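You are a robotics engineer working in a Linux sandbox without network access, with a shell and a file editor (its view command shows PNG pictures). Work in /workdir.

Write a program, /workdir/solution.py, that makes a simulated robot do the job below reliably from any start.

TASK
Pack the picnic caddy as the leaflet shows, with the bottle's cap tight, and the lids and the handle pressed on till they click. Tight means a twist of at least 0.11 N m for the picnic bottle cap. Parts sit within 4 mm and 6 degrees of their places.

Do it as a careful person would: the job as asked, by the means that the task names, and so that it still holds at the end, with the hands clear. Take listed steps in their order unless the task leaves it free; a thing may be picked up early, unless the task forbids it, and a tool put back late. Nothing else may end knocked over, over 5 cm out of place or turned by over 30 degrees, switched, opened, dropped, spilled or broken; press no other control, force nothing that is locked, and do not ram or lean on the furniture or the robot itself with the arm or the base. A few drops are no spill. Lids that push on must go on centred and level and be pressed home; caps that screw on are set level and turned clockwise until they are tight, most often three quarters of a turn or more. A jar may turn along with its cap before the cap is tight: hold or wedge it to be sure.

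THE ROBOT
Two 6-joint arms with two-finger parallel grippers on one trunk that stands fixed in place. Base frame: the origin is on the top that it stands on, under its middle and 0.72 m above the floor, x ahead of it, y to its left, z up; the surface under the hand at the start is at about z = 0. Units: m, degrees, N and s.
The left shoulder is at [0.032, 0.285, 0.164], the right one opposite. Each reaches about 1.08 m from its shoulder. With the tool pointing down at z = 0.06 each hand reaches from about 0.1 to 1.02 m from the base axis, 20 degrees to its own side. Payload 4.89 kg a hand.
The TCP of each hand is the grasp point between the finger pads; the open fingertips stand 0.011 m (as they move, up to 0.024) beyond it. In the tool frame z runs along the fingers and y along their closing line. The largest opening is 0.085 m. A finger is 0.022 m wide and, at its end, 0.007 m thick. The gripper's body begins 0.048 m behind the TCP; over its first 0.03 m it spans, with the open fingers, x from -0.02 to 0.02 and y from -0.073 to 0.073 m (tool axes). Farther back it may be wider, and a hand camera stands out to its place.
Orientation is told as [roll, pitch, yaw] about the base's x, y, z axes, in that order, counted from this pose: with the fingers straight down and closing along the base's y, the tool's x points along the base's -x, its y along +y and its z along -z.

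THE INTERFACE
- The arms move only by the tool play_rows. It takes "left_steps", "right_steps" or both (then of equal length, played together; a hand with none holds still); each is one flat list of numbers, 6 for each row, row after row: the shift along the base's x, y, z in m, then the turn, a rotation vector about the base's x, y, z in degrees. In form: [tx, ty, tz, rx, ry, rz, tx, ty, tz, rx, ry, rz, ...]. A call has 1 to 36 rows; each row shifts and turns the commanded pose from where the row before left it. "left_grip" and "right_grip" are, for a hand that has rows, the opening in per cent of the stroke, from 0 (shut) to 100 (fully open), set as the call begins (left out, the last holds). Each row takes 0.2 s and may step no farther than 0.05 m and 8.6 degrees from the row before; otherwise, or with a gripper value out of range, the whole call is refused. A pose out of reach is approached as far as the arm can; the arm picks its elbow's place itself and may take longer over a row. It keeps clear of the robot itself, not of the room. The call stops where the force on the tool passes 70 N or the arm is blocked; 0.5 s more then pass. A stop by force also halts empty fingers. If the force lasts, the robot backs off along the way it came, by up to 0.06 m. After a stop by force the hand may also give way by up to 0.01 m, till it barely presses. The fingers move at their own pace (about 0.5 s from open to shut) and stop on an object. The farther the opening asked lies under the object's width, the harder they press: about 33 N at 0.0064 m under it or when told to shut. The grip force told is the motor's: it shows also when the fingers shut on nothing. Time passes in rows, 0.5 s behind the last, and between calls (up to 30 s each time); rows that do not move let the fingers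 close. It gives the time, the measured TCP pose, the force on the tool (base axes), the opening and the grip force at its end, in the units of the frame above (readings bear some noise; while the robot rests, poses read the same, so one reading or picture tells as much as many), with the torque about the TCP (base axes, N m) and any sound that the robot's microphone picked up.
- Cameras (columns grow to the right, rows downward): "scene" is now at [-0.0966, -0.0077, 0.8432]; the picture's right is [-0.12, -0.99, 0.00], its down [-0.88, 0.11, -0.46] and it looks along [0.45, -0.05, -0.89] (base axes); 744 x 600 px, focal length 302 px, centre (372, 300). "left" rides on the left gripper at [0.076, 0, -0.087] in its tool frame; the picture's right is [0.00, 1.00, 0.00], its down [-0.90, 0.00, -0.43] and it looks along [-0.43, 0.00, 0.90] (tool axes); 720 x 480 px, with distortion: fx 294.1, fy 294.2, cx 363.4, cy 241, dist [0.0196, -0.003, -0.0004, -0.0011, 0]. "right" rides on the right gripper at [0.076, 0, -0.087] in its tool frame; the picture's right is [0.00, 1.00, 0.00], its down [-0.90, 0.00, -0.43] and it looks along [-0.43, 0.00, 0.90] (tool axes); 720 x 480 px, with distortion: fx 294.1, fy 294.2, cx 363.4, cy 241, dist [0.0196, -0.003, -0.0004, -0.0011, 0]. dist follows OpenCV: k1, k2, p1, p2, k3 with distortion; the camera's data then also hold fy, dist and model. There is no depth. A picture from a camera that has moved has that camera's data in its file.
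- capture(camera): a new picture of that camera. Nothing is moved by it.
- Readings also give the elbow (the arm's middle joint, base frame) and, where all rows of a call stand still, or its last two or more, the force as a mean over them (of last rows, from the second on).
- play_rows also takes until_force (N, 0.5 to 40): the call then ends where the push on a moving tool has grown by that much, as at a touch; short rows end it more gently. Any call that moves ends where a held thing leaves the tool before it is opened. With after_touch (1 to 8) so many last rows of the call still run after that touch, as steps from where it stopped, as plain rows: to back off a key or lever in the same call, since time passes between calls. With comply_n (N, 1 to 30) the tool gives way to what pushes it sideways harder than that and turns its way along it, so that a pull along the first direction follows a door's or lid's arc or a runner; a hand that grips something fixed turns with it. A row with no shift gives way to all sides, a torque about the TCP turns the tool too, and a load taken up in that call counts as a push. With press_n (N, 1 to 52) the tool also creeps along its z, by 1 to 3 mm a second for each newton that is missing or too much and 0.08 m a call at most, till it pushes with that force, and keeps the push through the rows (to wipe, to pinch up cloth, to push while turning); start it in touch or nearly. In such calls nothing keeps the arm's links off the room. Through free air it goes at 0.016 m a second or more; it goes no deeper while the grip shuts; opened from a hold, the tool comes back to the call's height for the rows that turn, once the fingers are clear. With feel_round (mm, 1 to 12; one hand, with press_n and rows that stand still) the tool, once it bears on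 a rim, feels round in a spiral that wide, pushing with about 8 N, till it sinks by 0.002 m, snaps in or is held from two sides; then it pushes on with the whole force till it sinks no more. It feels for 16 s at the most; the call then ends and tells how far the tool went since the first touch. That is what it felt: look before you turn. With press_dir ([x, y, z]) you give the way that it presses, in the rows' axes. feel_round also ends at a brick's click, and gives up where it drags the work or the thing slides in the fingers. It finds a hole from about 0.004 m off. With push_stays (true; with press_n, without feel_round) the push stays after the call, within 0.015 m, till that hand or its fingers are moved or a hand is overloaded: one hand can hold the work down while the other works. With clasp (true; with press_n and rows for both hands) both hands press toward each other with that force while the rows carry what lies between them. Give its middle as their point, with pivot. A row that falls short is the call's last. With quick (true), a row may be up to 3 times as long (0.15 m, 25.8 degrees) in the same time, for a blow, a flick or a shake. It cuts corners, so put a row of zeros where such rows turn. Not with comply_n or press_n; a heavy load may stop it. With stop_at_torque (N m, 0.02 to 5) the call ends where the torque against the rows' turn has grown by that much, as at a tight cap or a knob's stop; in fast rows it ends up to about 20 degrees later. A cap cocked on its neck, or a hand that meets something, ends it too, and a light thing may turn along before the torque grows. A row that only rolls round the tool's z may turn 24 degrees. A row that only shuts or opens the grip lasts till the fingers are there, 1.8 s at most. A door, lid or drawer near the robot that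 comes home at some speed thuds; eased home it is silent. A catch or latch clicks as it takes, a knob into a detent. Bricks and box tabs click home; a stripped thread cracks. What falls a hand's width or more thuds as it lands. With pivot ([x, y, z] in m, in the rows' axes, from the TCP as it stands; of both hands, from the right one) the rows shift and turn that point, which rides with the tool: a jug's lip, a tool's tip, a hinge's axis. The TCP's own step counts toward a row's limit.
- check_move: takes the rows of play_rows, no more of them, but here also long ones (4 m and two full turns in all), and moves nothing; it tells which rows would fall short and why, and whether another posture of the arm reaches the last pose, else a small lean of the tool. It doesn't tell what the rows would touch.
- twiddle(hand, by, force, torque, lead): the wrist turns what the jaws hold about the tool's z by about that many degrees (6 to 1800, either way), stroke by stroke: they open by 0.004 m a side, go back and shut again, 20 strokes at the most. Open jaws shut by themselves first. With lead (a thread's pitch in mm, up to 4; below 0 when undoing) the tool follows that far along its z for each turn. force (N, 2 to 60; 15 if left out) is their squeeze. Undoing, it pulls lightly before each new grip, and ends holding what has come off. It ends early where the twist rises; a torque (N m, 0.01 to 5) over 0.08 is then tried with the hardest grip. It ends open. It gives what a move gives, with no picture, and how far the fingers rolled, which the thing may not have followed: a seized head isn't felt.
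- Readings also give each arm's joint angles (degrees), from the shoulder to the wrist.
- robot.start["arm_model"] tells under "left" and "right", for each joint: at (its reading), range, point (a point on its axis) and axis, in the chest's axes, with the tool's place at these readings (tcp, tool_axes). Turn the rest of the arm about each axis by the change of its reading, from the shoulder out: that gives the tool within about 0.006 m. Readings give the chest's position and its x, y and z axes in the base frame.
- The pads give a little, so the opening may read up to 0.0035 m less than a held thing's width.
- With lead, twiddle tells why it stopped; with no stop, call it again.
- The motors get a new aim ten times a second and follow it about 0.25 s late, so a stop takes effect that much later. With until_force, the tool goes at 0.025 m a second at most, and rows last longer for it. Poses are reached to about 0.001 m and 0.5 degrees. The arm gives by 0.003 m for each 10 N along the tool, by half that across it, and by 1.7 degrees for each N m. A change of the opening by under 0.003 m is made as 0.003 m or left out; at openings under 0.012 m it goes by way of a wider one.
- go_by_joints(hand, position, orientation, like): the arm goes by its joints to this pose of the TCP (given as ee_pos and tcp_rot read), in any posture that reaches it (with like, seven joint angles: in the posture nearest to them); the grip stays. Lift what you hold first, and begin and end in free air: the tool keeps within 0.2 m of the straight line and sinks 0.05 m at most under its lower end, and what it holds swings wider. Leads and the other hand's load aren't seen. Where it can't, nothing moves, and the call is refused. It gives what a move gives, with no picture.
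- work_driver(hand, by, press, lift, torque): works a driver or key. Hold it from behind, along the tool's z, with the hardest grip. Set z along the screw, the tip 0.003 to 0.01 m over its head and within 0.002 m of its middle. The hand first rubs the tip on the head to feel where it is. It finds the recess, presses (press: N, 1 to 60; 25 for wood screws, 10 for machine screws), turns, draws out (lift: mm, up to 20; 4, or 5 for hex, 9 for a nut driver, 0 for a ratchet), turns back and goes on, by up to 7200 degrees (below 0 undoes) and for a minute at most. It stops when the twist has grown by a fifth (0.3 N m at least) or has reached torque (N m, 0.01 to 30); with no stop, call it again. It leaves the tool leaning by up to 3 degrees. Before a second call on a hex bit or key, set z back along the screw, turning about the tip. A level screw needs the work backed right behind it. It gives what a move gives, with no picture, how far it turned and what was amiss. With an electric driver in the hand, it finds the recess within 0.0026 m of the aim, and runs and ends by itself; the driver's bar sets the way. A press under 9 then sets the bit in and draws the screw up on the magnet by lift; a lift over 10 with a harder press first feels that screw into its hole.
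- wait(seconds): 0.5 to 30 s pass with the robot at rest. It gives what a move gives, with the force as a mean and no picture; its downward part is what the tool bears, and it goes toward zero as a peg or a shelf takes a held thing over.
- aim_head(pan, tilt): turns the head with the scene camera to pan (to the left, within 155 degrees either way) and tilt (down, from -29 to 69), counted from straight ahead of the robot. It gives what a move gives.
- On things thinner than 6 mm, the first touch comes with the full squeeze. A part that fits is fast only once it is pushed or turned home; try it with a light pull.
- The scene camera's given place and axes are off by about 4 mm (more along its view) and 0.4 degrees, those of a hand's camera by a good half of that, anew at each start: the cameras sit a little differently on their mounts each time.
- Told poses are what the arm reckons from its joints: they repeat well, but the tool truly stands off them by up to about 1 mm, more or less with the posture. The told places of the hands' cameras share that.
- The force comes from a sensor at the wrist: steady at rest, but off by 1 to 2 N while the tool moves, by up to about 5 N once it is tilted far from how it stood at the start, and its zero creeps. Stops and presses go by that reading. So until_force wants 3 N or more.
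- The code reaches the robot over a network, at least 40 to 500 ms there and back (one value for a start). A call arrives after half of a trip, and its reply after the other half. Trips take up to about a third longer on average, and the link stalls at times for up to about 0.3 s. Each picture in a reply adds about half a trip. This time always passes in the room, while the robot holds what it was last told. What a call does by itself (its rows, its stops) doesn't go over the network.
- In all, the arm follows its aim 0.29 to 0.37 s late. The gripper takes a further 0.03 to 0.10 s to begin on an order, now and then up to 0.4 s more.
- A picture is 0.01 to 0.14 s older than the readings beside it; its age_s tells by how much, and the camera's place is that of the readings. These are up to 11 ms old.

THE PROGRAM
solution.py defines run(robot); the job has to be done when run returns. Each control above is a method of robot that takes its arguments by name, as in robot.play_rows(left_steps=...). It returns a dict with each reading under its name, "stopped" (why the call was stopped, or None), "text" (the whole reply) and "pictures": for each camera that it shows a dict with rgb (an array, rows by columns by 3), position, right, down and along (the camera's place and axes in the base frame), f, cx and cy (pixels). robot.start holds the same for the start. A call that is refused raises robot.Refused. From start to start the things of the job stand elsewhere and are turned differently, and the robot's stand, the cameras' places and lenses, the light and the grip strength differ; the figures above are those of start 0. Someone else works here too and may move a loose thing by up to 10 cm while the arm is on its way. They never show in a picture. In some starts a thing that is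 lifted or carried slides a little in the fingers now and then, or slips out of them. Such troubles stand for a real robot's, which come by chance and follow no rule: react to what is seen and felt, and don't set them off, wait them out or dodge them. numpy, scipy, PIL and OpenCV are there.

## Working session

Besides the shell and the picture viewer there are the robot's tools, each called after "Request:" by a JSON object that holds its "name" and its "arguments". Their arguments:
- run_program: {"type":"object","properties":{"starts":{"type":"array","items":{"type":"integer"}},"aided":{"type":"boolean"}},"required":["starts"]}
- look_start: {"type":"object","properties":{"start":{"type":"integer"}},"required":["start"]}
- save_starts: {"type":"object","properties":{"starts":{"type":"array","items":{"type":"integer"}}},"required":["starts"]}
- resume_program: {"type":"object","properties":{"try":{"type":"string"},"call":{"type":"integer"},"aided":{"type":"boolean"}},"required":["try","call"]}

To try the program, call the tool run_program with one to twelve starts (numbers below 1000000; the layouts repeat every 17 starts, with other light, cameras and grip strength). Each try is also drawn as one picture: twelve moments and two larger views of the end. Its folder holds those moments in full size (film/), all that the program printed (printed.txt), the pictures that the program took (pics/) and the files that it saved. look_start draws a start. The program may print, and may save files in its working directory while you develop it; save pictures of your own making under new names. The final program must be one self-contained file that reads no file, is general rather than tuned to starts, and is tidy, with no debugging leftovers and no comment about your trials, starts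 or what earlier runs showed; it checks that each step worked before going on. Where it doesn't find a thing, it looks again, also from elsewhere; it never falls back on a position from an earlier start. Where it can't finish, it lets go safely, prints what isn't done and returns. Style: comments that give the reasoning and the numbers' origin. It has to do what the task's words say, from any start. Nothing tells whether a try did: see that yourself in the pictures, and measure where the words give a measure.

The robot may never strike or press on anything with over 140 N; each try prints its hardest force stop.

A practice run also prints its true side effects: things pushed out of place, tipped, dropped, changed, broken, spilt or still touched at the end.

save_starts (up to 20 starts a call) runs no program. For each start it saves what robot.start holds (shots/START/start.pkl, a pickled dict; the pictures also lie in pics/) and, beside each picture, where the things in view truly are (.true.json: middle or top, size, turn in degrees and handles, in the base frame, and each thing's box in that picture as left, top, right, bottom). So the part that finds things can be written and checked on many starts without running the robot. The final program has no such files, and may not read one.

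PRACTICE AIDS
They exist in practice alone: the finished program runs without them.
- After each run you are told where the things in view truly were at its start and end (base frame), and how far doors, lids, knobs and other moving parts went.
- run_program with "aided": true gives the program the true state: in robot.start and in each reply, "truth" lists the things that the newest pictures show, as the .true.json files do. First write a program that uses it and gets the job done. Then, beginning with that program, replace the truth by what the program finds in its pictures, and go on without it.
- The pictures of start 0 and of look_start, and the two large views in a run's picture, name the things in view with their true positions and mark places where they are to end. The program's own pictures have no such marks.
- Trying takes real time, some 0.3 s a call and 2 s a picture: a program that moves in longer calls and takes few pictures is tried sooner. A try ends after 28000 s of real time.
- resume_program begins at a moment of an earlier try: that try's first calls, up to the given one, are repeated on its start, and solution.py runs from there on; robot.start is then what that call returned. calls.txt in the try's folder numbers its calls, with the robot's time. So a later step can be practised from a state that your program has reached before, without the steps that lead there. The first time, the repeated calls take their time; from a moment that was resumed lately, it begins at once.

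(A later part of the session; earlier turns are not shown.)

```bash
cd /workdir && for r in 019_start2 019_start3; do W=260 ./lg $r | sed -n '/== tighten/,/== pack the beaker/p' | grep -v " off \|capture" | sed 's/press_dir: \[0, 0, -1\], //' | cut -c1-250 | tail -n +7; done; grep -h -A3 "left the tool" runs/019_start3/log.txt | cut -c1-600 | head -5
```

```text
 fit cap d=[-0.25 -0.11 -0.05] r=[-0. -0.01 0.] share=0.95 n=62 err=[0.2 -0.7 -0.8]
#114 t=262 r n=3 p=[447.7 -43.2 227.9] F=[-0.9 -1.2 0.9] T=[0.19 -0.13 0.01] w=85.1/0 
 fit caddy d=[0.06 -0.09 0.11] r=[0. 0. 0.] share=0.96 n=171 err=[1. -1. -0.1]
 fit cap d=[-0.04 -0.04 -0.06] r=[0. -0. -0.] share=0.96 n=63 err=[0.1 -0.5 -0.8]
#116 t=265 r n=10 {until_force: 6, right_grip: 74.118} p=[448.2 -42.2 187.2] F=[-1.4 -0.9 0.7] T=[0.15 -0.22 0.] w=63.2/0 
#117 t=267 r n=2 {right_grip: 38.824} p=[448.2 -42.3 187.5] F=[-1. -1. 1.3] T=[0.15 -0.15 0.02] w=40.8/38 
 rolls -165.0 165.0 25.0
#118 t=273 r n=24 {press_n: 20, stop_at_torque: 0.17} p=[448.1 -41.8 186.6] F=[-2.7 -1.5 19.4] T=[0.07 0. 0.03] w=40.8/38 
#119 t=275 r n=2 {right_grip: 62.353} p=[448.1 -41.9 186.7] F=[-1. -0.8 1.2] T=[0.14 -0.16 0.01] w=52.8/0 
#120 t=276 r n=2 p=[448.1 -42. 181.4] F=[-1.1 -0.5 0.9] T=[0.1 -0.18 0.] w=52.8/0 
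#121 t=280 r n=18 p=[447.5 -41.8 181.1] F=[-1. -1. 1.2] T=[0.16 -0.16 0.01] w=52.8/0 
#122 t=282 r n=2 p=[448.4 -42.1 187.] F=[-0.5 -1. 0.5] T=[0.17 -0.08 0.01] w=52.8/0 
#123 t=283 r n=2 {right_grip: 38.824} p=[448.4 -42. 187.2] F=[-1.8 -1. 3.6] T=[0.13 -0.19 0.] w=40.8/34 
 rolls -160.0 -165.0 -164.9
#124 t=285 r n=2 {right_grip: 62.353} p=[448.4 -42.1 186.2] F=[-1.1 -1. 0.6] T=[0.16 -0.17 0.] w=53.6/0 
#125 t=286 r n=2 p=[448.5 -41.8 190.] F=[-0.7 -0.3 0.4] T=[0.08 -0.1 0.] w=53.6/0 
#126 t=287 r n=2 p=[448.5 -41.8 190.] F=[-1.2 -0.6 0.6] T=[0.11 -0.18 0.01] w=53.6/0 
#127 t=288 r n=2 p=[448.5 -42.1 186.6] F=[-0.8 -0.7 0.8] T=[0.11 -0.14 0.02] w=53.6/0 
#128 t=291 r n=2 {right_grip: 38.824} p=[448.5 -42.1 186.9] F=[-1. -0.5 1.] T=[0.1 -0.15 0.01] w=40.8/38 
 rolls -160.0 -165.0 -160.2
#129 t=292 r n=2 {right_grip: 62.353} p=[448.5 -42.1 186.9] F=[-1.1 -0.6 0.4] T=[0.11 -0.18 0.01] w=53.6/0 
#130 t=294 r n=2 p=[448.4 -41.8 190.] F=[-1.3 -1. 0.5] T=[0.16 -0.21 0.] w=53.6/0 
#131 t=295 r n=2 p=[448.5 -41.8 190.] F=[-0.9 -0.9 0.8] T=[0.14 -0.15 -0.01] w=53.6/0 
#132 t=296 r n=2 p=[448.5 -42.9 186.7] F=[-1. -0.9 0.8] T=[0.15 -0.15 0.02] w=53.6/0 
#133 t=298 r n=2 {right_grip: 38.824} p=[448.4 -42.9 187.] F=[-1.1 -0.6 1.3] T=[0.12 -0.16 0.01] w=40.8/38 
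 rolls -165.0 -120.0 -160.3
#134 t=301 r n=7 {press_n: 20, stop_at_torque: 0.17} p=[448.8 -42.4 186.6] F=[-2.1 -0.6 21.9] T=[0.04 0.04 0.03] w=40.8/38 
#135 t=303 r n=2 {right_grip: 62.353} p=[448.8 -42.4 186.7] F=[-0.7 -0.9 0.9] T=[0.16 -0.11 0.01] w=53.6/0 
#136 t=304 r n=2 p=[449.1 -42.4 180.9] F=[-0.8 -1.1 0.9] T=[0.19 -0.12 0.02] w=53.6/0 
#137 t=306 r n=4 p=[448.9 -42.5 180.5] F=[-1. -1. 0.4] T=[0.18 -0.16 0.01] w=53.6/0 
#138 t=308 r n=2 p=[448.8 -42.3 186.6] F=[-0.9 -0.5 0.6] T=[0.09 -0.13 0.] w=53.6/0 
#139 t=310 r n=2 {right_grip: 38.824} p=[448.7 -42.2 186.8] F=[-0.8 -0.2 1.] T=[0.08 -0.11 0.] w=40.8/38 
 rolls -160.0 -165.0 -164.8
#140 t=311 r n=2 {right_grip: 62.353} p=[448.8 -42.2 186.8] F=[-0.5 -0.9 0.8] T=[0.15 -0.09 -0.01] w=52.8/0 
#141 t=312 r n=2 p=[448.7 -42.3 190.] F=[-0.7 -0.7 0.6] T=[0.12 -0.11 0.] w=52.8/0 
#142 t=314 r n=2 p=[448.7 -42.3 189.9] F=[-1.1 -0.9 0.4] T=[0.15 -0.16 0.] w=52.8/0 
#143 t=315 r n=2 p=[448.5 -42.3 186.8] F=[-0.7 -1.1 1.] T=[0.18 -0.1 0.01] w=52.8/0 
#144 t=317 r n=2 {right_grip: 38.824} p=[448.5 -42.2 187.] F=[-0.9 -1. 1.1] T=[0.19 -0.1 0.] w=40.8/38 
 rolls -160.0 -165.0 -160.4
#145 t=319 r n=2 {right_grip: 62.353} p=[448.5 -42.2 187.] F=[-1.1 -0.9 0.7] T=[0.15 -0.16 0.] w=52.8/0 
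#146 t=320 r n=2 p=[448.2 -42.3 190.5] F=[-0.9 -1. 0.5] T=[0.18 -0.16 0.02] w=52.8/0 
#147 t=321 r n=2 p=[448.2 -42.4 190.4] F=[-0.9 -0.8 0.5] T=[0.15 -0.16 0.01] w=52.8/0 
#148 t=323 r n=2 p=[448.1 -42.4 186.5] F=[-0.7 -0.6 0.7] T=[0.08 -0.08 0.01] w=52.8/0 
#149 t=325 r n=2 {right_grip: 38.824} p=[448. -42.3 186.8] F=[-0.8 -0.6 1.] T=[0.12 -0.12 0.01] w=40.8/38 
 rolls -155.0 -160.0 -159.8
#150 t=326 r n=2 {right_grip: 62.353} p=[448. -42.3 186.7] F=[-0.9 -0.7 0.9] T=[0.11 -0.15 0.] w=52.8/0 
#151 t=328 r n=2 p=[448.1 -42.3 190.2] F=[-0.8 -1.2 0.7] T=[0.2 -0.14 0.01] w=52.8/0 
#152 t=329 r n=2 p=[448.2 -42.3 190.1] F=[-0.7 -0.9 0.5] T=[0.16 -0.11 0.01] w=52.8/0 
#153 t=330 r n=2 p=[448.1 -42.2 186.5] F=[-0.4 -0.8 1.] T=[0.14 -0.07 0.02] w=52.8/0 
#154 t=332 r n=2 {right_grip: 38.824} p=[448. -42.1 186.7] F=[-1.1 -0.5 0.9] T=[0.14 -0.16 0.01] w=40.3/34 
 rolls -155.0 -160.0 -155.1
#155 t=333 r n=2 {right_grip: 62.353} p=[448. -42.1 186.6] F=[-0.6 -0.8 0.5] T=[0.15 -0.1 0.01] w=53.6/0 
#156 t=335 r n=2 p=[447.8 -42.2 189.6] F=[-0.6 -1. 0.7] T=[0.15 -0.1 0.] w=53.6/0 
#157 t=336 r n=2 p=[447.9 -42.1 189.6] F=[-0.7 -1. 0.6] T=[0.15 -0.12 0.] w=53.6/0 
#158 t=337 r n=2 p=[448.1 -42.3 186.4] F=[-1.1 -1.1 0.7] T=[0.16 -0.17 0.] w=53.6/0 
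#159 t=339 r n=2 {right_grip: 38.824} p=[448.1 -42.2 186.7] F=[-0.9 -0.4 1.1] T=[0.1 -0.12 0.01] w=40.3/38 
 rolls -150.0 -155.0 -154.6
#160 t=341 r n=2 {right_grip: 62.353} p=[448.1 -42.2 186.6] F=[-0.7 -1.2 0.9] T=[0.18 -0.11 0.] w=53.6/0 
#161 t=342 r n=2 p=[448.2 -42.2 189.6] F=[-0.6 -0.6 0.6] T=[0.11 -0.09 0.] w=53.6/0 
#162 t=344 r n=2 p=[448.2 -42.2 189.5] F=[-1. -0.7 0.9] T=[0.11 -0.17 0.] w=53.6/0 
#163 t=345 r n=2 p=[448. -42.2 186.3] F=[-1. -0.8 0.9] T=[0.13 -0.16 0.] w=53.6/0 
#164 t=347 r n=2 {right_grip: 38.824} p=[448. -42.1 186.6] F=[-0.7 -0.6 1.1] T=[0.11 -0.09 -0.01] w=40.8/38 
 rolls -165.0 165.0 -149.8
#165 t=355 r n=36 {press_n: 20, stop_at_torque: 0.17} p=[448.4 -41.9 184.8] F=[-3.6 -0.9 18.9] T=[0.09 0.02 0.04] w=40.3/38 
#166 t=360 r n=18 {press_n: 20, stop_at_torque: 0.17} p=[448.9 -41.1 184.] F=[-1.1 -0.5 18.] T=[0.05 -0.12 0.03] w=40.3/38 
#167 t=362 r n=2 {right_grip: 62.353} p=[448.9 -41.1 183.9] F=[-1.3 -1.1 0.1] T=[0.15 -0.19 0.] w=53.6/0 
#168 t=363 r n=2 p=[447.6 -42.2 178.6] F=[-0.7 -0.5 1.4] T=[0.1 -0.11 0.01] w=53.6/0 
#169 t=367 r n=18 p=[448. -41.9 178.7] F=[-0.9 -0.9 0.8] T=[0.15 -0.13 0.02] w=53.6/0 
#170 t=369 r n=2 p=[448.4 -41.5 183.8] F=[-1.3 -0.4 1.] T=[0.08 -0.18 0.] w=53.6/0 
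#171 t=371 r n=2 {right_grip: 38.824} p=[448.3 -41.5 184.] F=[-1.3 -1.2 1.3] T=[0.18 -0.17 0.02] w=40.8/38 
 rolls -165.0 -170.0 -165.4
#172 t=372 r n=2 {right_grip: 62.353} p=[448.4 -41.5 183.9] F=[-1.4 -1. 0.7] T=[0.17 -0.2 0.01] w=52.8/0 
#173 t=374 r n=2 p=[448.3 -41.3 187.2] F=[-1.1 -0.5 1.4] T=[0.08 -0.16 0.] w=52.8/0 
#174 t=375 r n=2 p=[448.3 -41.3 187.2] F=[-1. -0.4 1.2] T=[0.08 -0.16 -0.01] w=52.8/0 
#175 t=376 r n=2 p=[448.6 -41.3 184.] F=[-0.6 -0.9 1.3] T=[0.15 -0.08 0.02] w=52.8/0 
#176 t=378 r n=2 {right_grip: 38.824} p=[448.6 -41.3 184.3] F=[-1.3 -0.7 1.7] T=[0.11 -0.17 0.01] w=40.8/38 
 rolls -160.0 -165.0 -164.9
#177 t=380 r n=2 {right_grip: 62.353} p=[448.6 -41.3 184.2] F=[-1.3 -0.6 1.] T=[0.1 -0.19 0.01] w=52.8/0 
#178 t=381 r n=2 p=[448.3 -41.5 187.2] F=[-0.9 -0.6 1.] T=[0.1 -0.13 0.] w=52.8/0 
#179 t=383 r n=2 p=[448.4 -41.5 187.1] F=[-1. -0.5 0.7] T=[0.08 -0.14 0.01] w=52.8/0 
#180 t=384 r n=2 p=[448.6 -41.4 184.2] F=[-0.5 -0.7 0.8] T=[0.13 -0.09 0.01] w=52.8/0 
#181 t=386 r n=2 {right_grip: 38.824} p=[448.6 -41.4 184.5] F=[-1. -0.7 0.9] T=[0.13 -0.13 0.02] w=40.8/39 
 rolls -155.0 -160.0 -159.8
#182 t=388 r n=2 {right_grip: 62.353} p=[448.6 -41.4 184.5] F=[-0.5 -0.6 0.5] T=[0.11 -0.08 0.02] w=52.8/0 
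#183 t=389 r n=2 p=[448.4 -41.3 187.5] F=[-0.4 -1.1 1.] T=[0.18 -0.05 0.01] w=52.8/0 
#184 t=390 r n=2 p=[448.4 -41.3 187.5] F=[-1.2 -0.8 0.9] T=[0.14 -0.18 -0.01] w=52.8/0 
#185 t=391 r n=2 p=[448.6 -41.3 184.2] F=[-0.9 -0.9 1.4] T=[0.15 -0.15 0.] w=52.8/0 
#186 t=393 r n=2 {right_grip: 38.824} p=[448.5 -41.4 184.5] F=[-1. -1. 1.3] T=[0.16 -0.11 0.] w=40.8/35 
 rolls -155.0 -155.0 -155.0
#187 t=394 r n=2 {right_grip: 62.353} p=[448.6 -41.4 184.4] F=[-0.7 -1. 0.9] T=[0.16 -0.1 -0.01] w=53.6/0 
#188 t=396 r n=2 p=[448.5 -41.4 187.7] F=[-1.1 -0.1 0.8] T=[0.05 -0.15 0.] w=53.6/0 
#189 t=397 r n=2 p=[448.6 -41.4 187.7] F=[-0.7 -0.1 0.8] T=[0.03 -0.1 0.01] w=53.6/0 
#190 t=398 r n=2 p=[448.6 -41.3 184.3] F=[-1.3 -0.5 1.1] T=[0.08 -0.19 0.03] w=53.6/0 
#191 t=400 r n=2 {right_grip: 38.824} p=[448.6 -41.3 184.6] F=[-1.3 -0.7 1.4] T=[0.12 -0.16 0.] w=40.8/30 
 rolls -155.0 -155.0 -155.0
#192 t=402 r n=2 {right_grip: 62.353} p=[448.6 -41.3 184.5] F=[-1. -0.4 1.] T=[0.08 -0.16 0.] w=53.6/0 
#193 t=403 r n=2 p=[448.6 -41.5 187.8] F=[-1.1 -0.6 0.8] T=[0.11 -0.16 0.] w=53.6/0 
#194 t=405 r n=2 p=[448.7 -41.4 187.8] F=[-1.6 -0.6 0.7] T=[0.1 -0.23 0.01] w=53.6/0 
#195 t=406 r n=2 p=[448.5 -41.2 184.8] F=[-0.9 -0.9 0.9] T=[0.13 -0.14 0.] w=53.6/0 
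#196 t=407 r n=2 {right_grip: 38.824} p=[448.4 -41.2 185.1] F=[-1. -0.3 1.3] T=[0.04 -0.13 0.] w=40.8/35 
 rolls -155.0 -155.0 -155.0
#197 t=409 r n=2 {right_grip: 62.353} p=[448.5 -41.3 185.] F=[-0.9 -0.8 1.] T=[0.12 -0.14 0.] w=53.6/0 
#198 t=410 r n=2 p=[448.6 -41.6 188.] F=[-0.8 -0.6 0.4] T=[0.1 -0.11 -0.01] w=53.6/0 
#199 t=411 r n=2 p=[448.7 -41.6 187.9] F=[-0.7 -0.4 0.7] T=[0.06 -0.11 -0.01] w=53.6/0 
#200 t=413 r n=2 p=[448.6 -41.4 185.3] F=[-1.1 -0.2 1.] T=[0.05 -0.15 0.] w=53.6/0 
#201 t=415 r n=2 {right_grip: 38.824} p=[448.6 -41.4 185.5] F=[-1.2 -0.9 1.] T=[0.12 -0.15 0.] w=40.8/38 
 rolls -155.0 -155.0 -155.0
#202 t=417 r n=2 {right_grip: 62.353} p=[448.6 -41.4 185.4] F=[-0.6 -0.5 0.7] T=[0.08 -0.09 -0.01] w=53.6/0 
#203 t=418 r n=2 p=[448.7 -41.6 188.5] F=[-0.9 -0.6 0.3] T=[0.1 -0.12 -0.02] w=53.6/0 
#204 t=419 r n=2 p=[448.7 -41.5 188.4] F=[-0.7 -0.3 0.5] T=[0.05 -0.1 -0.03] w=53.6/0 
#205 t=421 r n=2 p=[448.7 -41.3 184.9] F=[-1.1 -0.7 1.] T=[0.12 -0.16 0.01] w=53.6/0 
#206 t=423 r n=2 {right_grip: 38.824} p=[448.5 -41.4 185.7] F=[-1.1 -0.1 0.7] T=[0.03 -0.14 0.] w=40.8/31 
 rolls -155.0 -155.0 -155.0
#207 t=424 r n=2 {right_grip: 62.353} p=[448.5 -41.5 185.7] F=[-0.8 -0.7 0.3] T=[0.1 -0.14 0.01] w=53.6/0 
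#208 t=426 r n=2 p=[448.4 -41.4 188.7] F=[-1.1 -0.7 0.6] T=[0.12 -0.16 -0.01] w=53.6/0 
#209 t=427 r n=2 p=[448.4 -41.4 188.6] F=[-1. -0.7 0.2] T=[0.12 -0.14 -0.01] w=53.6/0 
#210 t=428 r n=2 p=[448.8 -41.5 185.7] F=[-0.9 -0.5 0.7] T=[0.1 -0.15 0.02] w=53.6/0 
#211 t=430 r n=2 {right_grip: 38.824} p=[448.7 -41.5 186.] F=[-0.8 -0.3 0.4] T=[0.07 -0.09 0.] w=40.8/35 
 rolls -155.0 -155.0 -155.0
#212 t=432 r n=2 {right_grip: 62.353} p=[448.7 -41.6 186.] F=[-1.2 -0.6 0.4] T=[0.1 -0.18 0.01] w=53.6/0 
#213 t=433 r n=2 p=[448.3 -41.4 189.1] F=[-1.1 -0.9 -0.1] T=[0.16 -0.16 -0.01] w=53.6/0 
#214 t=434 r n=2 p=[448.3 -41.4 189.1] F=[-1. -0.8 0.4] T=[0.14 -0.15 0.] w=53.6/0 
#215 t=436 r n=2 p=[448.8 -41.3 186.1] F=[-0.7 -0.6 0.6] T=[0.09 -0.1 0.] w=53.6/0 
#216 t=438 r n=2 {right_grip: 38.824} p=[448.7 -41.3 186.4] F=[-0.8 -0.1 0.9] T=[0.04 -0.1 0.01] w=40.8/38 
 rolls -155.0 -155.0 -155.0
#217 t=439 r n=2 {right_grip: 62.353} p=[448.7 -41.3 186.4] F=[-0.6 -0.3 0.9] T=[0.06 -0.1 0.01] w=53.6/0 
#218 t=441 r n=2 p=[448.9 -41.4 189.3] F=[-0.7 -0.7 0.9] T=[0.12 -0.11 -0.01] w=53.6/0 
#219 t=442 r n=2 p=[448.9 -41.4 189.2] F=[-0.6 -0.4 0.5] T=[0.07 -0.1 0.] w=53.6/0 
#220 t=443 r n=2 p=[448.4 -41.1 187.2] F=[-0.7 -0.6 0.6] T=[0.12 -0.11 0.] w=53.6/0 
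#221 t=445 r n=2 {right_grip: 38.824} p=[448.4 -41.1 187.4] F=[-1.5 -0.9 3.2] T=[0.11 -0.14 0.] w=40.8/38 
 rolls -155.0 -155.0 -155.0
#222 t=447 r n=2 {right_grip: 62.353} p=[448.5 -41.5 186.2] F=[-1. -0.3 1.1] T=[0.07 -0.15 0.01] w=53.6/0 
#223 t=448 r n=2 p=[448.7 -41.4 190.3] F=[-1.1 -0.6 0.7] T=[0.11 -0.17 0.01] w=53.6/0 
#224 t=450 r n=2 p=[448.7 -41.4 190.2] F=[-1.3 -0.6 1.] T=[0.11 -0.19 0.01] w=53.6/0 
#225 t=451 r n=2 p=[448. -40.2 187.7] F=[-1.3 -0.5 0.9] T=[0.08 -0.19 0.] w=53.6/0 
#226 t=453 r n=2 {right_grip: 38.824} p=[448. -40.3 187.8] F=[-1.1 -0.5 1.4] T=[0.08 -0.16 0.01] w=40.8/38 
 rolls -150.0 -155.0 -154.9
#227 t=455 r n=2 {right_grip: 62.353} p=[448. -40.3 187.8] F=[-0.8 -0.6 0.7] T=[0.1 -0.12 0.02] w=53.6/0 
#228 t=456 r n=2 p=[448.1 -39.6 191.6] F=[-1.1 -0.3 1.1] T=[0.06 -0.18 0.] w=53.6/0 
#229 t=457 r n=2 p=[448.2 -39.7 191.6] F=[-1.2 -0.4 0.4] T=[0.07 -0.17 -0.01] w=53.6/0 
#230 t=458 r n=2 p=[447.3 -40.4 187.7] F=[-1.1 -0.3 1.] T=[0.05 -0.15 0.01] w=53.6/0 
#231 t=461 r n=2 {right_grip: 38.824} p=[447.2 -40.4 187.8] F=[-1.1 -0.6 1.2] T=[0.07 -0.15 0.01] w=40.8/38 
 rolls -145.0 -150.0 -149.7
#232 t=462 r n=2 {right_grip: 62.353} p=[447.3 -40.5 187.8] F=[-1.2 -0.4 0.4] T=[0.07 -0.18 0.01] w=52.8/0 
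#233 t=464 r n=2 p=[446.6 -40.3 190.3] F=[-0.6 -0.5 0.5] T=[0.09 -0.1 0.01] w=52.8/0 
#234 t=465 r n=2 p=[446.7 -40.3 190.1] F=[-1.3 -0.6 0.5] T=[0.12 -0.19 0.] w=52.8/0 
#235 t=466 r n=2 p=[447.6 -40.6 188.2] F=[-1.4 -0.8 1.4] T=[0.14 -0.21 0.01] w=52.8/0 
#236 t=468 r n=2 {right_grip: 38.824} p=[447.6 -40.6 188.4] F=[-1.7 -0.6 1.] T=[0.11 -0.24 0.] w=40.8/38 
 rolls -140.0 -145.0 -144.9
#237 t=470 r n=2 {right_grip: 62.353} p=[447.6 -40.6 188.3] F=[-1.2 -0.8 1.] T=[0.13 -0.19 0.01] w=52.8/0 
#238 t=471 r n=2 p=[447.6 -40.7 191.8] F=[-0.7 -0.5 0.8] T=[0.09 -0.1 0.] w=52.8/0 
#239 t=472 r n=2 p=[447.6 -40.7 191.7] F=[-1.2 -0.4 0.8] T=[0.07 -0.2 0.] w=52.8/0 
#240 t=474 r n=2 p=[447.5 -40.7 188.5] F=[-1. -0.2 1.1] T=[0.06 -0.16 0.] w=52.8/0 
#241 t=476 r n=2 {right_grip: 38.824} p=[447.5 -40.8 188.8] F=[-1.3 -0.7 1.4] T=[0.09 -0.19 0.01] w=40.8/38 
 rolls -140.0 -145.0 -140.1
#242 t=477 r n=2 {right_grip: 62.353} p=[447.5 -40.8 188.7] F=[-1.1 -0.4 0.7] T=[0.06 -0.18 0.] w=52.8/0 
#243 t=479 r n=2 p=[447.5 -40.8 191.9] F=[-1.6 -0.4 0.8] T=[0.06 -0.23 0.] w=52.8/0 
#244 t=480 r n=2 p=[447.5 -40.8 191.8] F=[-1.1 -0.1 0.9] T=[0.03 -0.17 -0.01] w=52.8/0 
#245 t=481 r n=2 p=[447.6 -40.8 188.6] F=[-1.3 -0.2 0.9] T=[0.04 -0.18 0.] w=52.8/0 
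#246 t=483 r n=2 {right_grip: 38.824} p=[447.6 -40.9 189.] F=[-0.7 -0.6 1.3] T=[0.09 -0.09 0.] w=40.8/38 
 rolls -140.0 -145.0 -140.1
#247 t=485 r n=2 {right_grip: 62.353} p=[447.6 -40.9 188.9] F=[-0.9 -0.4 1.4] T=[0.07 -0.12 -0.01] w=52.8/0 
#248 t=486 r n=2 p=[447.6 -40.7 192.1] F=[-1.2 0. 0.9] T=[0.03 -0.18 -0.01] w=52.8/0 
#249 t=488 r n=2 p=[447.6 -40.7 192.1] F=[-1.2 -0.4 1.] T=[0.08 -0.17 -0.01] w=52.8/0 
#250 t=489 r n=2 p=[447.7 -40.6 188.9] F=[-0.9 -0.4 1.] T=[0.08 -0.13 0.01] w=52.8/0 
#251 t=491 r n=2 {right_grip: 38.824} p=[447.8 -40.7 189.2] F=[-1.2 -0.8 0.4] T=[0.13 -0.17 0.01] w=40.8/38 
 rolls -135.0 -140.0 -139.6
#252 t=493 r n=2 {right_grip: 62.353} p=[447.8 -40.7 189.1] F=[-1.1 -0.6 0.] T=[0.1 -0.16 0.] w=52.8/0 
#253 t=494 r n=2 p=[447.6 -40.9 192.1] F=[-1.5 -0.1 0.3] T=[0.04 -0.23 0.01] w=52.8/0 
#254 t=495 r n=2 p=[447.6 -40.9 192.1] F=[-1.4 -0.3 0.8] T=[0.05 -0.21 0.] w=52.8/0 
#255 t=496 r n=2 p=[447.5 -41. 189.4] F=[-1. 0.1 0.7] T=[0. -0.14 0.] w=52.8/0 
#256 t=499 r n=2 {right_grip: 38.824} p=[447.6 -41.1 189.7] F=[-1.1 -0.1 0.7] T=[0.02 -0.15 0.01] w=40.8/38 
 rolls -130.0 -135.0 -134.8
#257 t=500 r n=2 {right_grip: 62.353} p=[447.6 -41.1 189.6] F=[-1.1 -0.2 0.9] T=[0.04 -0.15 0.01] w=53.6/0 
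#258 t=502 r n=2 p=[447.6 -40.8 192.7] F=[-0.9 -0.2 0.6] T=[0.04 -0.14 0.] w=53.6/0 
#259 t=503 r n=2 p=[447.6 -40.8 192.6] F=[-1.6 -0.5 0.8] T=[0.09 -0.24 -0.01] w=53.6/0 
#260 t=504 r n=2 p=[447.8 -41. 189.6] F=[-1. -0.6 0.7] T=[0.11 -0.14 0.] w=53.6/0 
#261 t=506 r n=2 {right_grip: 38.824} p=[447.8 -41.1 189.8] F=[-1.5 -1. 1.2] T=[0.15 -0.21 0.02] w=40.3/35 
< truncated lines 179-417 >
...0.03] w=52.8/0 
#220 t=434 r n=2 p=[238.9 -12.2 189.2] F=[0.1 -0.2 -0.4] T=[0.01 0.01 -0.03] w=52.8/0 
#221 t=437 r n=2 {right_grip: 38.824} p=[238.9 -12.1 189.3] F=[-0.3 -0.1 0.1] T=[0.03 -0.02 -0.02] w=40.7/37 
 rolls 0.0 10.0 -4.7
#222 t=438 r n=3 {press_n: 20, stop_at_torque: 0.17} p=[239.2 -12.1 189.] F=[-3. -0.8 19.8] T=[-0.37 0.08 0.] w=40.7/37 
#223 t=440 r n=2 {right_grip: 62.353} p=[239.2 -12.1 189.] F=[0. -0.1 -0.4] T=[0. -0.01 -0.02] w=53.6/0 
#224 t=442 r n=2 p=[239.1 -11.9 184.2] F=[0. 0.3 0.6] T=[-0.05 -0.03 0.01] w=53.6/0 
#225 t=443 r n=2 p=[239.1 -11.9 184.1] F=[0.5 -0.3 0.4] T=[0.03 0.04 -0.02] w=53.6/0 
#226 t=444 r n=2 p=[239. -12.9 188.6] F=[-0.1 -0.1 0.1] T=[-0.01 -0.03 -0.01] w=53.6/0 
#227 t=447 r n=2 {right_grip: 38.824} p=[239. -12.8 188.8] F=[-0.2 0.2 0.1] T=[-0.04 -0.02 -0.01] w=40.7/37 
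 rolls 0.0 15.0 0.0
#228 t=448 r n=3 {press_n: 20, stop_at_torque: 0.17} p=[239.2 -12.1 188.6] F=[-3.6 -3.1 20.6] T=[-0.34 -0.07 0.02] w=40.7/37 
#229 t=451 r n=2 {right_grip: 62.353} p=[239.2 -12.1 188.6] F=[-0.5 -0.1 -0.1] T=[0.03 -0.1 -0.02] w=52.8/0 
#230 t=452 r n=2 p=[239.4 -12.4 184.] F=[0.5 0.1 0.] T=[-0.02 0.06 -0.02] w=52.8/0 
#231 t=453 r n=2 p=[239.5 -12.3 183.9] F=[0.1 0.6 0.2] T=[-0.09 0. -0.03] w=52.8/0 
#232 t=455 r n=2 p=[238.4 -12.5 188.5] F=[-0.4 0.6 -0.4] T=[-0.1 -0.07 -0.02] w=52.8/0 
#233 t=457 r n=2 {right_grip: 38.824} p=[238.4 -12.4 188.7] F=[-0.4 0.6 -0.5] T=[-0.09 -0.06 -0.03] w=40.7/37 
 rolls -5.0 10.0 0.2
#234 t=459 r n=2 {right_grip: 62.353} p=[238.5 -12.4 188.6] F=[-0.1 0.6 -0.6] T=[-0.09 -0.04 -0.03] w=52.8/0 
#235 t=460 r n=2 p=[238.7 -12.3 191.6] F=[-0.1 0.2 -0.2] T=[-0.05 -0.02 -0.02] w=52.8/0 
#236 t=462 r n=2 p=[238.6 -12.3 191.5] F=[-0.1 0. 0.] T=[0.02 -0.02 -0.03] w=52.8/0 
#237 t=463 r n=2 p=[238.3 -12.3 189.5] F=[0.8 0.2 0.7] T=[-0.05 0.1 0.] w=52.8/0 
#238 t=465 r n=2 {right_grip: 38.824} p=[238.3 -12.5 189.7] F=[-0.1 0.5 2.6] T=[-0.03 0.05 -0.03] w=40.7/38 
 rolls -5.0 10.0 -5.0
#239 t=467 r n=3 {press_n: 20, stop_at_torque: 0.17} p=[238.7 -12. 189.4] F=[-2. 0.6 19.7] T=[-0.31 -0.12 -0.03] w=40.7/37 
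#240 t=469 r n=2 {right_grip: 62.353} p=[238.7 -12. 189.4] F=[-0.2 0.4 0.] T=[-0.06 -0.04 -0.03] w=53.6/0 
#241 t=471 r n=2 p=[238. -13.1 185.2] F=[0.1 0.6 -0.5] T=[-0.11 0.02 -0.01] w=53.6/0 
#242 t=472 r n=2 p=[237.9 -13. 185.2] F=[0.4 -0.1 0.9] T=[0.02 0.04 -0.01] w=53.6/0 
#243 t=473 r n=2 p=[239.1 -11.7 189.1] F=[0.4 0.1 0.3] T=[-0.02 0.03 -0.03] w=53.6/0 
#244 t=475 r n=2 {right_grip: 38.824} p=[239. -11.8 189.2] F=[0. 0.3 0.2] T=[-0.06 0.01 -0.02] w=41.2/38 
 rolls 0.0 10.0 -4.7
#245 t=477 r n=3 {press_n: 20, stop_at_torque: 0.17} p=[239.6 -10.9 189.] F=[-3. -2.5 19.7] T=[-0.3 0.01 -0.02] w=41.2/38 
#246 t=479 r n=2 {right_grip: 62.353} p=[239.6 -10.9 189.] F=[-0.2 0. 0.1] T=[-0.01 -0.04 -0.05] w=52.8/0 
#247 t=480 r n=2 p=[238.7 -11.9 183.8] F=[0.5 0.4 -0.2] T=[-0.08 0.07 -0.03] w=52.8/0 
#248 t=481 r n=2 p=[238.6 -11.8 183.7] F=[0. 0.2 0.3] T=[-0.02 -0.01 -0.01] w=52.8/0 
#249 t=483 r n=2 p=[239.6 -11. 188.8] F=[0. 0.4 0.] T=[-0.07 0.01 -0.02] w=52.8/0 
#250 t=485 r n=2 {right_grip: 38.824} p=[239.5 -11. 188.8] F=[0.3 0.3 0.1] T=[-0.04 0.06 -0.03] w=40.5/38 
 rolls 0.0 5.0 -0.2
#251 t=486 r n=2 {right_grip: 62.353} p=[239.5 -11. 188.8] F=[0.5 0.4 0.1] T=[-0.06 0.06 -0.03] w=53.6/0 
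#252 t=488 r n=2 p=[239.5 -11. 191.8] F=[0.2 0.3 0.2] T=[-0.04 0.03 -0.03] w=53.6/0 
#253 t=489 r n=2 p=[239.5 -11. 191.8] F=[0.1 0.1 0.2] T=[-0.01 0.02 -0.04] w=53.6/0 
#254 t=491 r n=2 p=[239.8 -10.9 188.7] F=[-0.2 -0.2 0.] T=[0.03 -0.04 -0.02] w=53.6/0 
#255 t=493 r n=2 {right_grip: 38.824} p=[239.7 -10.8 188.8] F=[-0.1 0.1 0.2] T=[-0.03 0.01 -0.02] w=40.7/37 
 rolls 0.0 5.0 -0.1
#256 t=494 r n=2 {right_grip: 62.353} p=[239.7 -10.9 188.8] F=[0.2 0. -0.1] T=[-0.01 0.03 -0.02] w=53.6/0 
#257 t=496 r n=2 p=[239.5 -11. 191.7] F=[0.6 0.2 -0.5] T=[-0.03 0.08 -0.05] w=53.6/0 
#258 t=497 r n=2 p=[239.5 -11. 191.7] F=[0.6 0.2 -0.5] T=[-0.02 0.08 -0.04] w=53.6/0 
#259 t=499 r n=2 p=[239.9 -10.1 188.7] F=[0.3 0.5 -0.1] T=[-0.08 0.02 -0.03] w=53.6/0 
#260 t=501 r n=2 {right_grip: 38.824} p=[239.8 -10.1 189.] F=[-0.2 0.4 -0.3] T=[-0.06 -0.01 -0.03] w=40.7/37 
 rolls 0.0 5.0 0.4
#261 t=502 r n=2 {right_grip: 62.353} p=[239.9 -10.1 189.] F=[0.2 0.6 -0.2] T=[-0.09 0.02 -0.03] w=53.6/0 
#262 t=504 r n=2 p=[239.9 -10.2 192.3] F=[0. 0.1 -0.7] T=[-0.02 -0.01 -0.01] w=53.6/0 
#263 t=505 r n=2 p=[239.9 -10.2 192.2] F=[0.1 0.2 -0.8] T=[-0.04 0. -0.01] w=53.6/0 
#264 t=506 r n=2 p=[239.9 -8.9 189.3] F=[0.1 -0.1 0.3] T=[0.01 0.01 -0.02] w=53.6/0 
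#265 t=509 r n=2 {right_grip: 38.824} p=[239.9 -9. 189.5] F=[-0.1 -0.5 0.2] T=[0.06 -0.01 -0.02] w=40.5/37 
 rolls -5.0 0.0 0.0
#266 t=510 r n=2 {right_grip: 62.353} p=[239.9 -9. 189.4] F=[0.1 -0.7 0.1] T=[0.08 0.01 -0.02] w=53.6/0 
#267 t=512 r n=2 p=[240. -8.2 192.3] F=[0.1 -0.4 0.1] T=[0.04 -0.02 -0.03] w=53.6/0 
#268 t=513 r n=2 p=[240. -8.2 192.3] F=[0.3 0.2 0.1] T=[-0.01 0.02 -0.03] w=53.6/0 
#269 t=514 r n=2 p=[239.9 -9.3 189.9] F=[0.3 0.3 0.8] T=[-0.04 0.05 -0.04] w=53.6/0 
#270 t=517 r n=2 {right_grip: 38.824} p=[239.8 -9.3 190.1] F=[-0.2 0. 0.5] T=[0. -0.01 -0.05] w=40.7/37 
 rolls -5.0 -5.0 -4.7
#271 t=518 r n=2 {right_grip: 62.353} p=[239.9 -9.3 190.] F=[0.2 -0.1 0.4] T=[0. 0.03 -0.05] w=53.6/0 
#272 t=520 r n=2 p=[239.7 -9.2 193.6] F=[0.3 0.4 -0.2] T=[-0.06 0.04 -0.04] w=53.6/0 
#273 t=521 r n=2 p=[239.7 -9.2 193.6] F=[0.3 0.4 0.] T=[-0.05 0.04 -0.04] w=53.6/0 
#274 t=522 r n=2 p=[239.9 -9.5 190.4] F=[0. -0.2 0.1] T=[0.04 -0.01 -0.02] w=53.6/0 
#275 t=525 r n=2 {right_grip: 38.824} p=[239.8 -9.3 190.5] F=[-0.9 0.2 3.1] T=[-0.04 -0.05 -0.02] w=40.7/37 
 rolls -5.0 -5.0 -5.2
#276 t=526 r n=2 {right_grip: 62.353} p=[239.9 -10. 189.5] F=[0.3 0. 0.3] T=[0. 0.03 -0.01] w=53.6/0 
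#277 t=528 r n=2 p=[239.8 -10.3 193.6] F=[0.1 0.1 -0.1] T=[-0.01 0.03 -0.03] w=53.6/0 
#278 t=529 r n=2 p=[239.8 -10.3 193.5] F=[0.1 0.1 0.] T=[-0.01 0.02 -0.02] w=53.6/0 
#279 t=530 r n=2 p=[239.8 -9.1 190.6] F=[-0.3 0.5 0.4] T=[-0.08 -0.05 -0.01] w=53.6/0 
#280 t=533 r n=2 {right_grip: 38.824} p=[239.8 -9.1 190.8] F=[-0.1 0.1 0.5] T=[0. -0.01 -0.02] w=40.5/37 
 rolls -5.0 -5.0 -4.7
#281 t=534 r n=2 {right_grip: 62.353} p=[239.8 -9.1 190.8] F=[-0.1 0. 0.4] T=[0. -0.02 -0.02] w=53.6/0 
#282 t=536 r n=2 p=[239.7 -9. 193.6] F=[0.2 -0.3 0.1] T=[0.05 0.02 -0.02] w=53.6/0 
#283 t=537 r n=2 p=[239.7 -9. 193.6] F=[0.2 -0.3 -0.1] T=[0.04 0.02 -0.03] w=53.6/0 
#284 t=538 r n=2 p=[239.8 -8.9 191.3] F=[0.4 0.1 0.4] T=[-0.02 0.06 -0.02] w=53.6/0 
#285 t=540 r n=2 {right_grip: 38.824} p=[239.7 -8.6 191.4] F=[-0.5 0.6 3.1] T=[-0.12 -0.02 -0.03] w=40.5/37 
 rolls -5.0 -10.0 -5.1
#286 t=542 r n=2 {right_grip: 62.353} p=[240. -8.6 190.3] F=[-0.3 0.1 0.8] T=[-0.01 -0.05 -0.02] w=53.6/0 
#287 t=544 r n=2 p=[239.7 -7.7 194.6] F=[-0.1 0.1 -0.2] T=[-0.01 -0.03 -0.02] w=53.6/0 
#288 t=545 r n=2 p=[239.8 -7.7 194.6] F=[-0.2 0.2 -0.1] T=[-0.02 -0.03 -0.02] w=53.6/0 
#289 t=546 r n=2 p=[239.7 -8.5 191.6] F=[0.1 0.7 0.5] T=[-0.08 0.02 -0.01] w=53.6/0 
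#290 t=548 r n=2 {right_grip: 38.824} p=[239.6 -8.4 191.8] F=[-0.2 0.4 0.4] T=[-0.05 -0.03 -0.01] w=40.5/38 
 rolls -5.0 -10.0 -5.1
#291 t=550 r n=2 {right_grip: 62.353} p=[239.6 -8.4 191.7] F=[-0.1 0.6 0.2] T=[-0.08 -0.02 -0.02] w=53.6/0 
#292 t=551 r n=2 p=[239.8 -8.7 194.8] F=[0.5 0.4 0.5] T=[-0.05 0.07 -0.02] w=53.6/0 
#293 t=553 r n=2 p=[239.8 -8.7 194.8] F=[0.7 0.4 0.3] T=[-0.05 0.1 -0.02] w=53.6/0 
#294 t=554 r n=2 p=[239.8 -8.4 191.4] F=[-0.4 0.4 0.6] T=[-0.04 -0.07 0.] w=53.6/0 
#295 t=556 r n=2 {right_grip: 38.824} p=[239.8 -8.4 191.7] F=[-0.3 0.3 0.] T=[-0.03 -0.04 0.] w=40.5/37 
 rolls -5.0 0.0 -5.0
#296 t=558 r n=2 {right_grip: 62.353} p=[239.8 -8.4 191.6] F=[0.1 0.1 0.] T=[-0.01 -0.01 -0.01] w=53.6/0 
#297 t=559 r n=2 p=[239.9 -8.6 194.8] F=[0.6 0. 0.1] T=[0. 0.07 -0.03] w=53.6/0 
#298 t=561 r n=2 p=[239.9 -8.6 194.8] F=[0.6 -0.3 0.2] T=[0.04 0.06 -0.02] w=53.6/0 
#299 t=562 r n=2 p=[239.6 -8.7 191.7] F=[0. -0.5 0.1] T=[0.07 0.01 -0.02] w=53.6/0 
#300 t=564 r n=2 {right_grip: 38.824} p=[239.6 -8.6 191.9] F=[-0.1 0. 0.6] T=[0.01 0. -0.05] w=40.5/36 
 rolls -5.0 0.0 -5.0
#301 t=566 r n=2 {right_grip: 62.353} p=[239.6 -8.7 191.8] F=[-0.1 -0.4 0.7] T=[0.06 -0.01 -0.05] w=53.6/0 
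#302 t=567 r n=2 p=[239.8 -8.8 194.6] F=[-0.1 0. 0.1] T=[0. -0.01 -0.02] w=53.6/0 
#303 t=569 r n=2 p=[239.8 -8.8 194.6] F=[-0.4 0.2 0.1] T=[-0.02 -0.05 -0.02] w=53.6/0 
#304 t=570 r n=2 p=[239.8 -8.5 191.7] F=[-0.5 0. 0.3] T=[0. -0.09 -0.01] w=53.6/0 
#305 t=572 r n=2 {right_grip: 38.824} p=[239.8 -8.4 191.9] F=[-0.3 0.2 0.7] T=[0. -0.02 -0.01] w=40.5/37 
 rolls -5.0 -5.0 -5.0
#306 t=574 r n=2 {right_grip: 62.353} p=[239.8 -8.4 191.9] F=[-0.1 0.2 0.6] T=[-0.01 -0.02 -0.01] w=53.6/0 
#307 t=575 r n=2 p=[239.7 -8.6 194.9] F=[0.1 0. 0.4] T=[0. 0.02 -0.03] w=53.6/0 
#308 t=577 r n=2 p=[239.7 -8.6 194.8] F=[0.1 -0.1 0.2] T=[0.01 0.02 -0.02] w=53.6/0 
#309 t=578 r n=2 p=[240. -7.8 192.] F=[-0.2 0.3 0.3] T=[-0.04 -0.03 -0.01] w=53.6/0 
#310 t=580 r n=2 {right_grip: 38.824} p=[239.9 -7.8 192.2] F=[0.2 0.4 0.5] T=[-0.04 0.02 -0.03] w=40.5/37 
 rolls -5.0 -5.0 -4.9
#311 t=582 r n=2 {right_grip: 62.353} p=[239.9 -7.8 192.1] F=[0. 0.5 0.4] T=[-0.06 -0.01 -0.02] w=53.6/0 
#312 t=583 r n=2 p=[239.9 -7.7 195.1] F=[-0.1 0.2 0.1] T=[-0.03 -0.03 -0.04] w=53.6/0 
#313 t=585 r n=2 p=[239.9 -7.7 195.1] F=[-0.1 0. 0.2] T=[0.01 -0.03 -0.04] w=53.6/0 
#314 t=586 r n=2 p=[239.9 -7.7 192.1] F=[0.1 0.2 0.4] T=[-0.03 0. -0.03] w=53.6/0 
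#315 t=588 r n=2 {right_grip: 38.824} p=[239.9 -7.6 192.2] F=[0.4 0.3 0.1] T=[-0.05 0.05 -0.03] w=40.5/37 
 rolls -5.0 -5.0 -5.3
#316 t=590 r n=2 {right_grip: 62.353} p=[239.9 -7.6 192.2] F=[0.7 0.1 -0.1] T=[-0.02 0.08 -0.03] w=53.6/0 
#317 t=591 r n=2 p=[239.9 -7.7 195.3] F=[0.4 -0.1 -0.2] T=[0.03 0.05 -0.04] w=53.6/0 
#318 t=592 r n=2 p=[239.9 -7.7 195.3] F=[0.4 -0.1 0.1] T=[0.03 0.05 -0.03] w=53.6/0 
#319 t=594 r n=2 p=[239.7 -6.7 192.4] F=[0. 0. 0.2] T=[0.02 0. -0.03] w=53.6/0 
#320 t=596 r n=2 {right_grip: 38.824} p=[239.7 -6.8 192.7] F=[-0.1 0.7 0.4] T=[-0.1 -0.03 -0.02] w=40.5/37 
 rolls 0.0 -5.0 -4.7
#321 t=598 r n=2 {right_grip: 62.353} p=[239.7 -6.8 192.6] F=[0. 0.7 0.1] T=[-0.1 -0.01 -0.01] w=53.6/0 
#322 t=599 r n=2 p=[239.9 -6.9 195.5] F=[0. 0.5 0.1] T=[-0.05 -0.01 -0.03] w=53.6/0 
#323 t=600 r n=2 p=[240. -6.9 195.4] F=[0. 0.4 0.2] T=[-0.05 0. -0.04] w=53.6/0 
#324 t=602 r n=2 p=[239. -5.7 193.] F=[0.1 0.4 0.2] T=[-0.06 0. -0.03] w=53.2/0 
#325 t=604 r n=2 {right_grip: 38.824} p=[239.2 -5.8 193.2] F=[0.1 0.4 0.4] T=[-0.09 0. -0.04] w=40.5/37 
 rolls 5.0 0.0 0.4
#326 t=606 r n=2 {right_grip: 62.353} p=[239.2 -5.8 193.2] F=[-0.1 0.5 0.2] T=[-0.08 -0.01 -0.03] w=53.6/0 
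#327 t=607 r n=2 p=[239.2 -5.4 196.6] F=[0.2 0.4 0.1] T=[-0.06 0.03 -0.04] w=53.6/0 
#328 t=608 r n=2 p=[239.4 -5.4 196.6] F=[0.3 0.3 0.1] T=[-0.05 0.02 -0.02] w=53.6/0 
#329 t=610 r n=2 p=[239.1 -5.5 193.1] F=[-0.3 0.5 0.5] T=[-0.07 -0.02 -0.02] w=53.6/0 
#330 t=612 r n=2 {right_grip: 38.824} p=[239.2 -5.6 193.4] F=[0.2 0.5 0.6] T=[-0.08 0.03 -0.01] w=40.5/37 
 rolls 5.0 5.0 5.0
#331 t=614 r n=2 {right_grip: 62.353} p=[239.2 -5.5 193.3] F=[0.1 0.5 0.4] T=[-0.05 0.03 -0.01] w=53.2/0 
#332 t=615 r n=2 p=[239. -5.5 196.5] F=[0. 0.4 0.3] T=[-0.06 -0.03 -0.02] w=53.2/0 
#333 t=616 r n=2 p=[239. -5.5 196.4] F=[-0.1 0.5 0.3] T=[-0.07 -0.03 -0.02] w=53.2/0 
#334 t=618 r n=2 p=[239.4 -5.5 193.3] F=[0.3 0.3 0.4] T=[-0.03 0.04 -0.02] w=53.2/0 
#335 t=620 r n=2 {right_grip: 38.824} p=[239.4 -5.5 193.6] F=[0.4 0.8 0.8] T=[-0.13 0.05 -0.03] w=40.5/37 
 rolls 5.0 5.0 5.0
#336 t=622 r n=2 {right_grip: 62.353} p=[239.4 -5.5 193.6] F=[0.2 0.8 0.4] T=[-0.11 0.04 -0.02] w=53.2/0 
#337 t=623 r n=2 p=[239.1 -5.7 196.6] F=[-0.2 0.6 0.1] T=[-0.07 -0.03 -0.03] w=53.2/0 
#338 t=624 r n=2 p=[239.1 -5.7 196.6] F=[-0.4 0.5 0.] T=[-0.06 -0.06 -0.03] w=53.2/0 
#339 t=626 r n=2 p=[239.2 -5.4 193.3] F=[0. 0.5 0.5] T=[-0.04 0. -0.03] w=53.2/0 
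#340 t=628 r n=2 {right_grip: 38.824} p=[239.2 -5.4 193.6] F=[0.6 0.1 0.5] T=[-0.02 0.06 -0.03] w=40.0/37 
 rolls 5.0 5.0 5.0
#341 t=630 r n=2 {right_grip: 62.353} p=[239.2 -5.4 193.5] F=[0.5 0. 0.5] T=[0.01 0.06 -0.03] w=52.8/0 
#342 t=631 r n=2 p=[239.3 -5.5 196.6] F=[0.3 0.6 0.3] T=[-0.08 0.04 -0.02] w=52.8/0 
#343 t=632 r n=2 p=[239.3 -5.5 196.5] F=[0.2 0.5 0.2] T=[-0.06 0.01 -0.02] w=52.8/0 
#344 t=634 r n=2 p=[239. -4.8 193.9] F=[0. 0.4 0.5] T=[-0.05 0. -0.02] w=52.8/0 
#345 t=636 r n=2 {right_grip: 38.824} p=[239.1 -4.8 194.1] F=[0.4 -0.1 0.3] T=[0. 0.04 -0.01] w=40.0/37 
 rolls 5.0 5.0 5.0
#346 t=638 r n=2 {right_grip: 62.353} p=[239.1 -4.8 194.1] F=[0.3 0.1 0.3] T=[-0.01 0.03 -0.01] w=52.8/0 
#347 t=639 r n=2 p=[239.2 -4.8 197.1] F=[-0.1 0.4 0.5] T=[-0.06 -0.04 -0.02] w=52.8/0 
#348 t=640 r n=2 p=[239.2 -4.8 197.] F=[-0.2 0.1 0.3] T=[-0.03 -0.04 -0.02] w=52.8/0 
#349 t=642 r n=2 p=[238.9 -4.2 193.7] F=[-0.3 0.5 0.5] T=[-0.07 -0.04 -0.01] w=52.8/0 
#350 t=644 r n=2 {right_grip: 38.824} p=[239. -4.3 193.9] F=[0.3 0.3 0.9] T=[-0.05 0.02 -0.02] w=40.0/37 
 rolls 10.0 5.0 5.1
#351 t=646 r n=2 {right_grip: 62.353} p=[239. -4.3 193.9] F=[0. 0.4 0.6] T=[-0.04 0. -0.02] w=52.8/0 
#352 t=647 r n=2 p=[239.2 -4.3 197.5] F=[0.1 0.8 -0.1] T=[-0.1 0. -0.03] w=52.8/0 
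#353 t=648 r n=2 p=[239.3 -4.3 197.3] F=[0.3 0. -0.1] T=[0.01 0.04 -0.03] w=52.8/0 
#354 t=650 r n=2 p=[238.6 -4.1 195.5] F=[1.1 -0.5 3.6] T=[-0.14 0.02 -0.02] w=53.2/1 
#355 t=652 r n=2 {right_grip: 38.824} p=[239.7 -3. 201.4] F=[2.2 -1.6 18.4] T=[-0.01 0.13 -0.02] w=30.4/3 
 rolls -165.0 165.0 9.9
#356 t=655 r n=26 {press_n: 20, stop_at_torque: 0.17} p=[240.9 -4.4 201.5] F=[0.4 0.6 0.] T=[-0.06 0.04 -0.02] w=33.6/0 STOP stopped in row 8 (right hand): the held thing left the tool; 
 cap turned 377.59999999999997 sank -14.012260929747722 stopped in row 8 (right hand): the held thing left the tool; the commanded pose is now the measured one [-0.06, 0.04, -0.02]
 true [(bottle, [0.233, -0.015, 0.09], -79.0, 1, [0.006, 0.173]), (cap, [0.232, -0.014, 0.168], 94.0, 1, [0.157, 0.179])]
#358 t=657 r n=2 {right_grip: 62.353} p=[240.9 -4.3 202.3] F=[0.2 0. 0.] T=[0.02 0.04 -0.03] w=53.6/0 
#359 t=659 r n=6 p=[240.8 -4.7 258.] F=[-0.2 0.1 0.] T=[-0.02 -0.04 -0.01] w=53.6/0 
 fit caddy d=[-0.33 0.23 0.] r=[0. 0. -0.15] share=0.81 n=223 err=[0.4 0.6 -0.1]
 fit cap d=[-0.1 0.36 0.04] r=[-0. 0. -0.] share=0.74 n=62 err=[1.5 -0.3 -3.7]
== pack the beaker
#356 t=655 play_ r n=26 {'press_n': 20, 'press_dir': [0, 0, -1], 'stop_at_torque': 0.17} p=[240.9  -4.4 201.5] F=[0.4 0.6 0. ] T=[-0.06  0.04 -0.02] w=33.6/0 STOP stopped in row 8 (right hand): the held thing left the tool;  
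   cap turned 377.59999999999997 sank -14.012260929747722 stopped in row 8 (right hand): the held thing left the tool; the commanded pose is now the measured one [-0.06, 0.04, -0.02]
#357 capture right shot38
    true [('bottle', [0.233, -0.015, 0.09], -79.0, 1, [0.006, 0.173]), ('cap', [0.232, -0.014, 0.168], 94.0, 1, [0.157, 0.179])]
#358 t=657 play_ r n=2 {'right_grip': 62.353} p=[240.9  -4.3 202.3] F=[0.2 0.  0. ] T=[ 0.02  0.04 -0.03] w=53.6/0   
```

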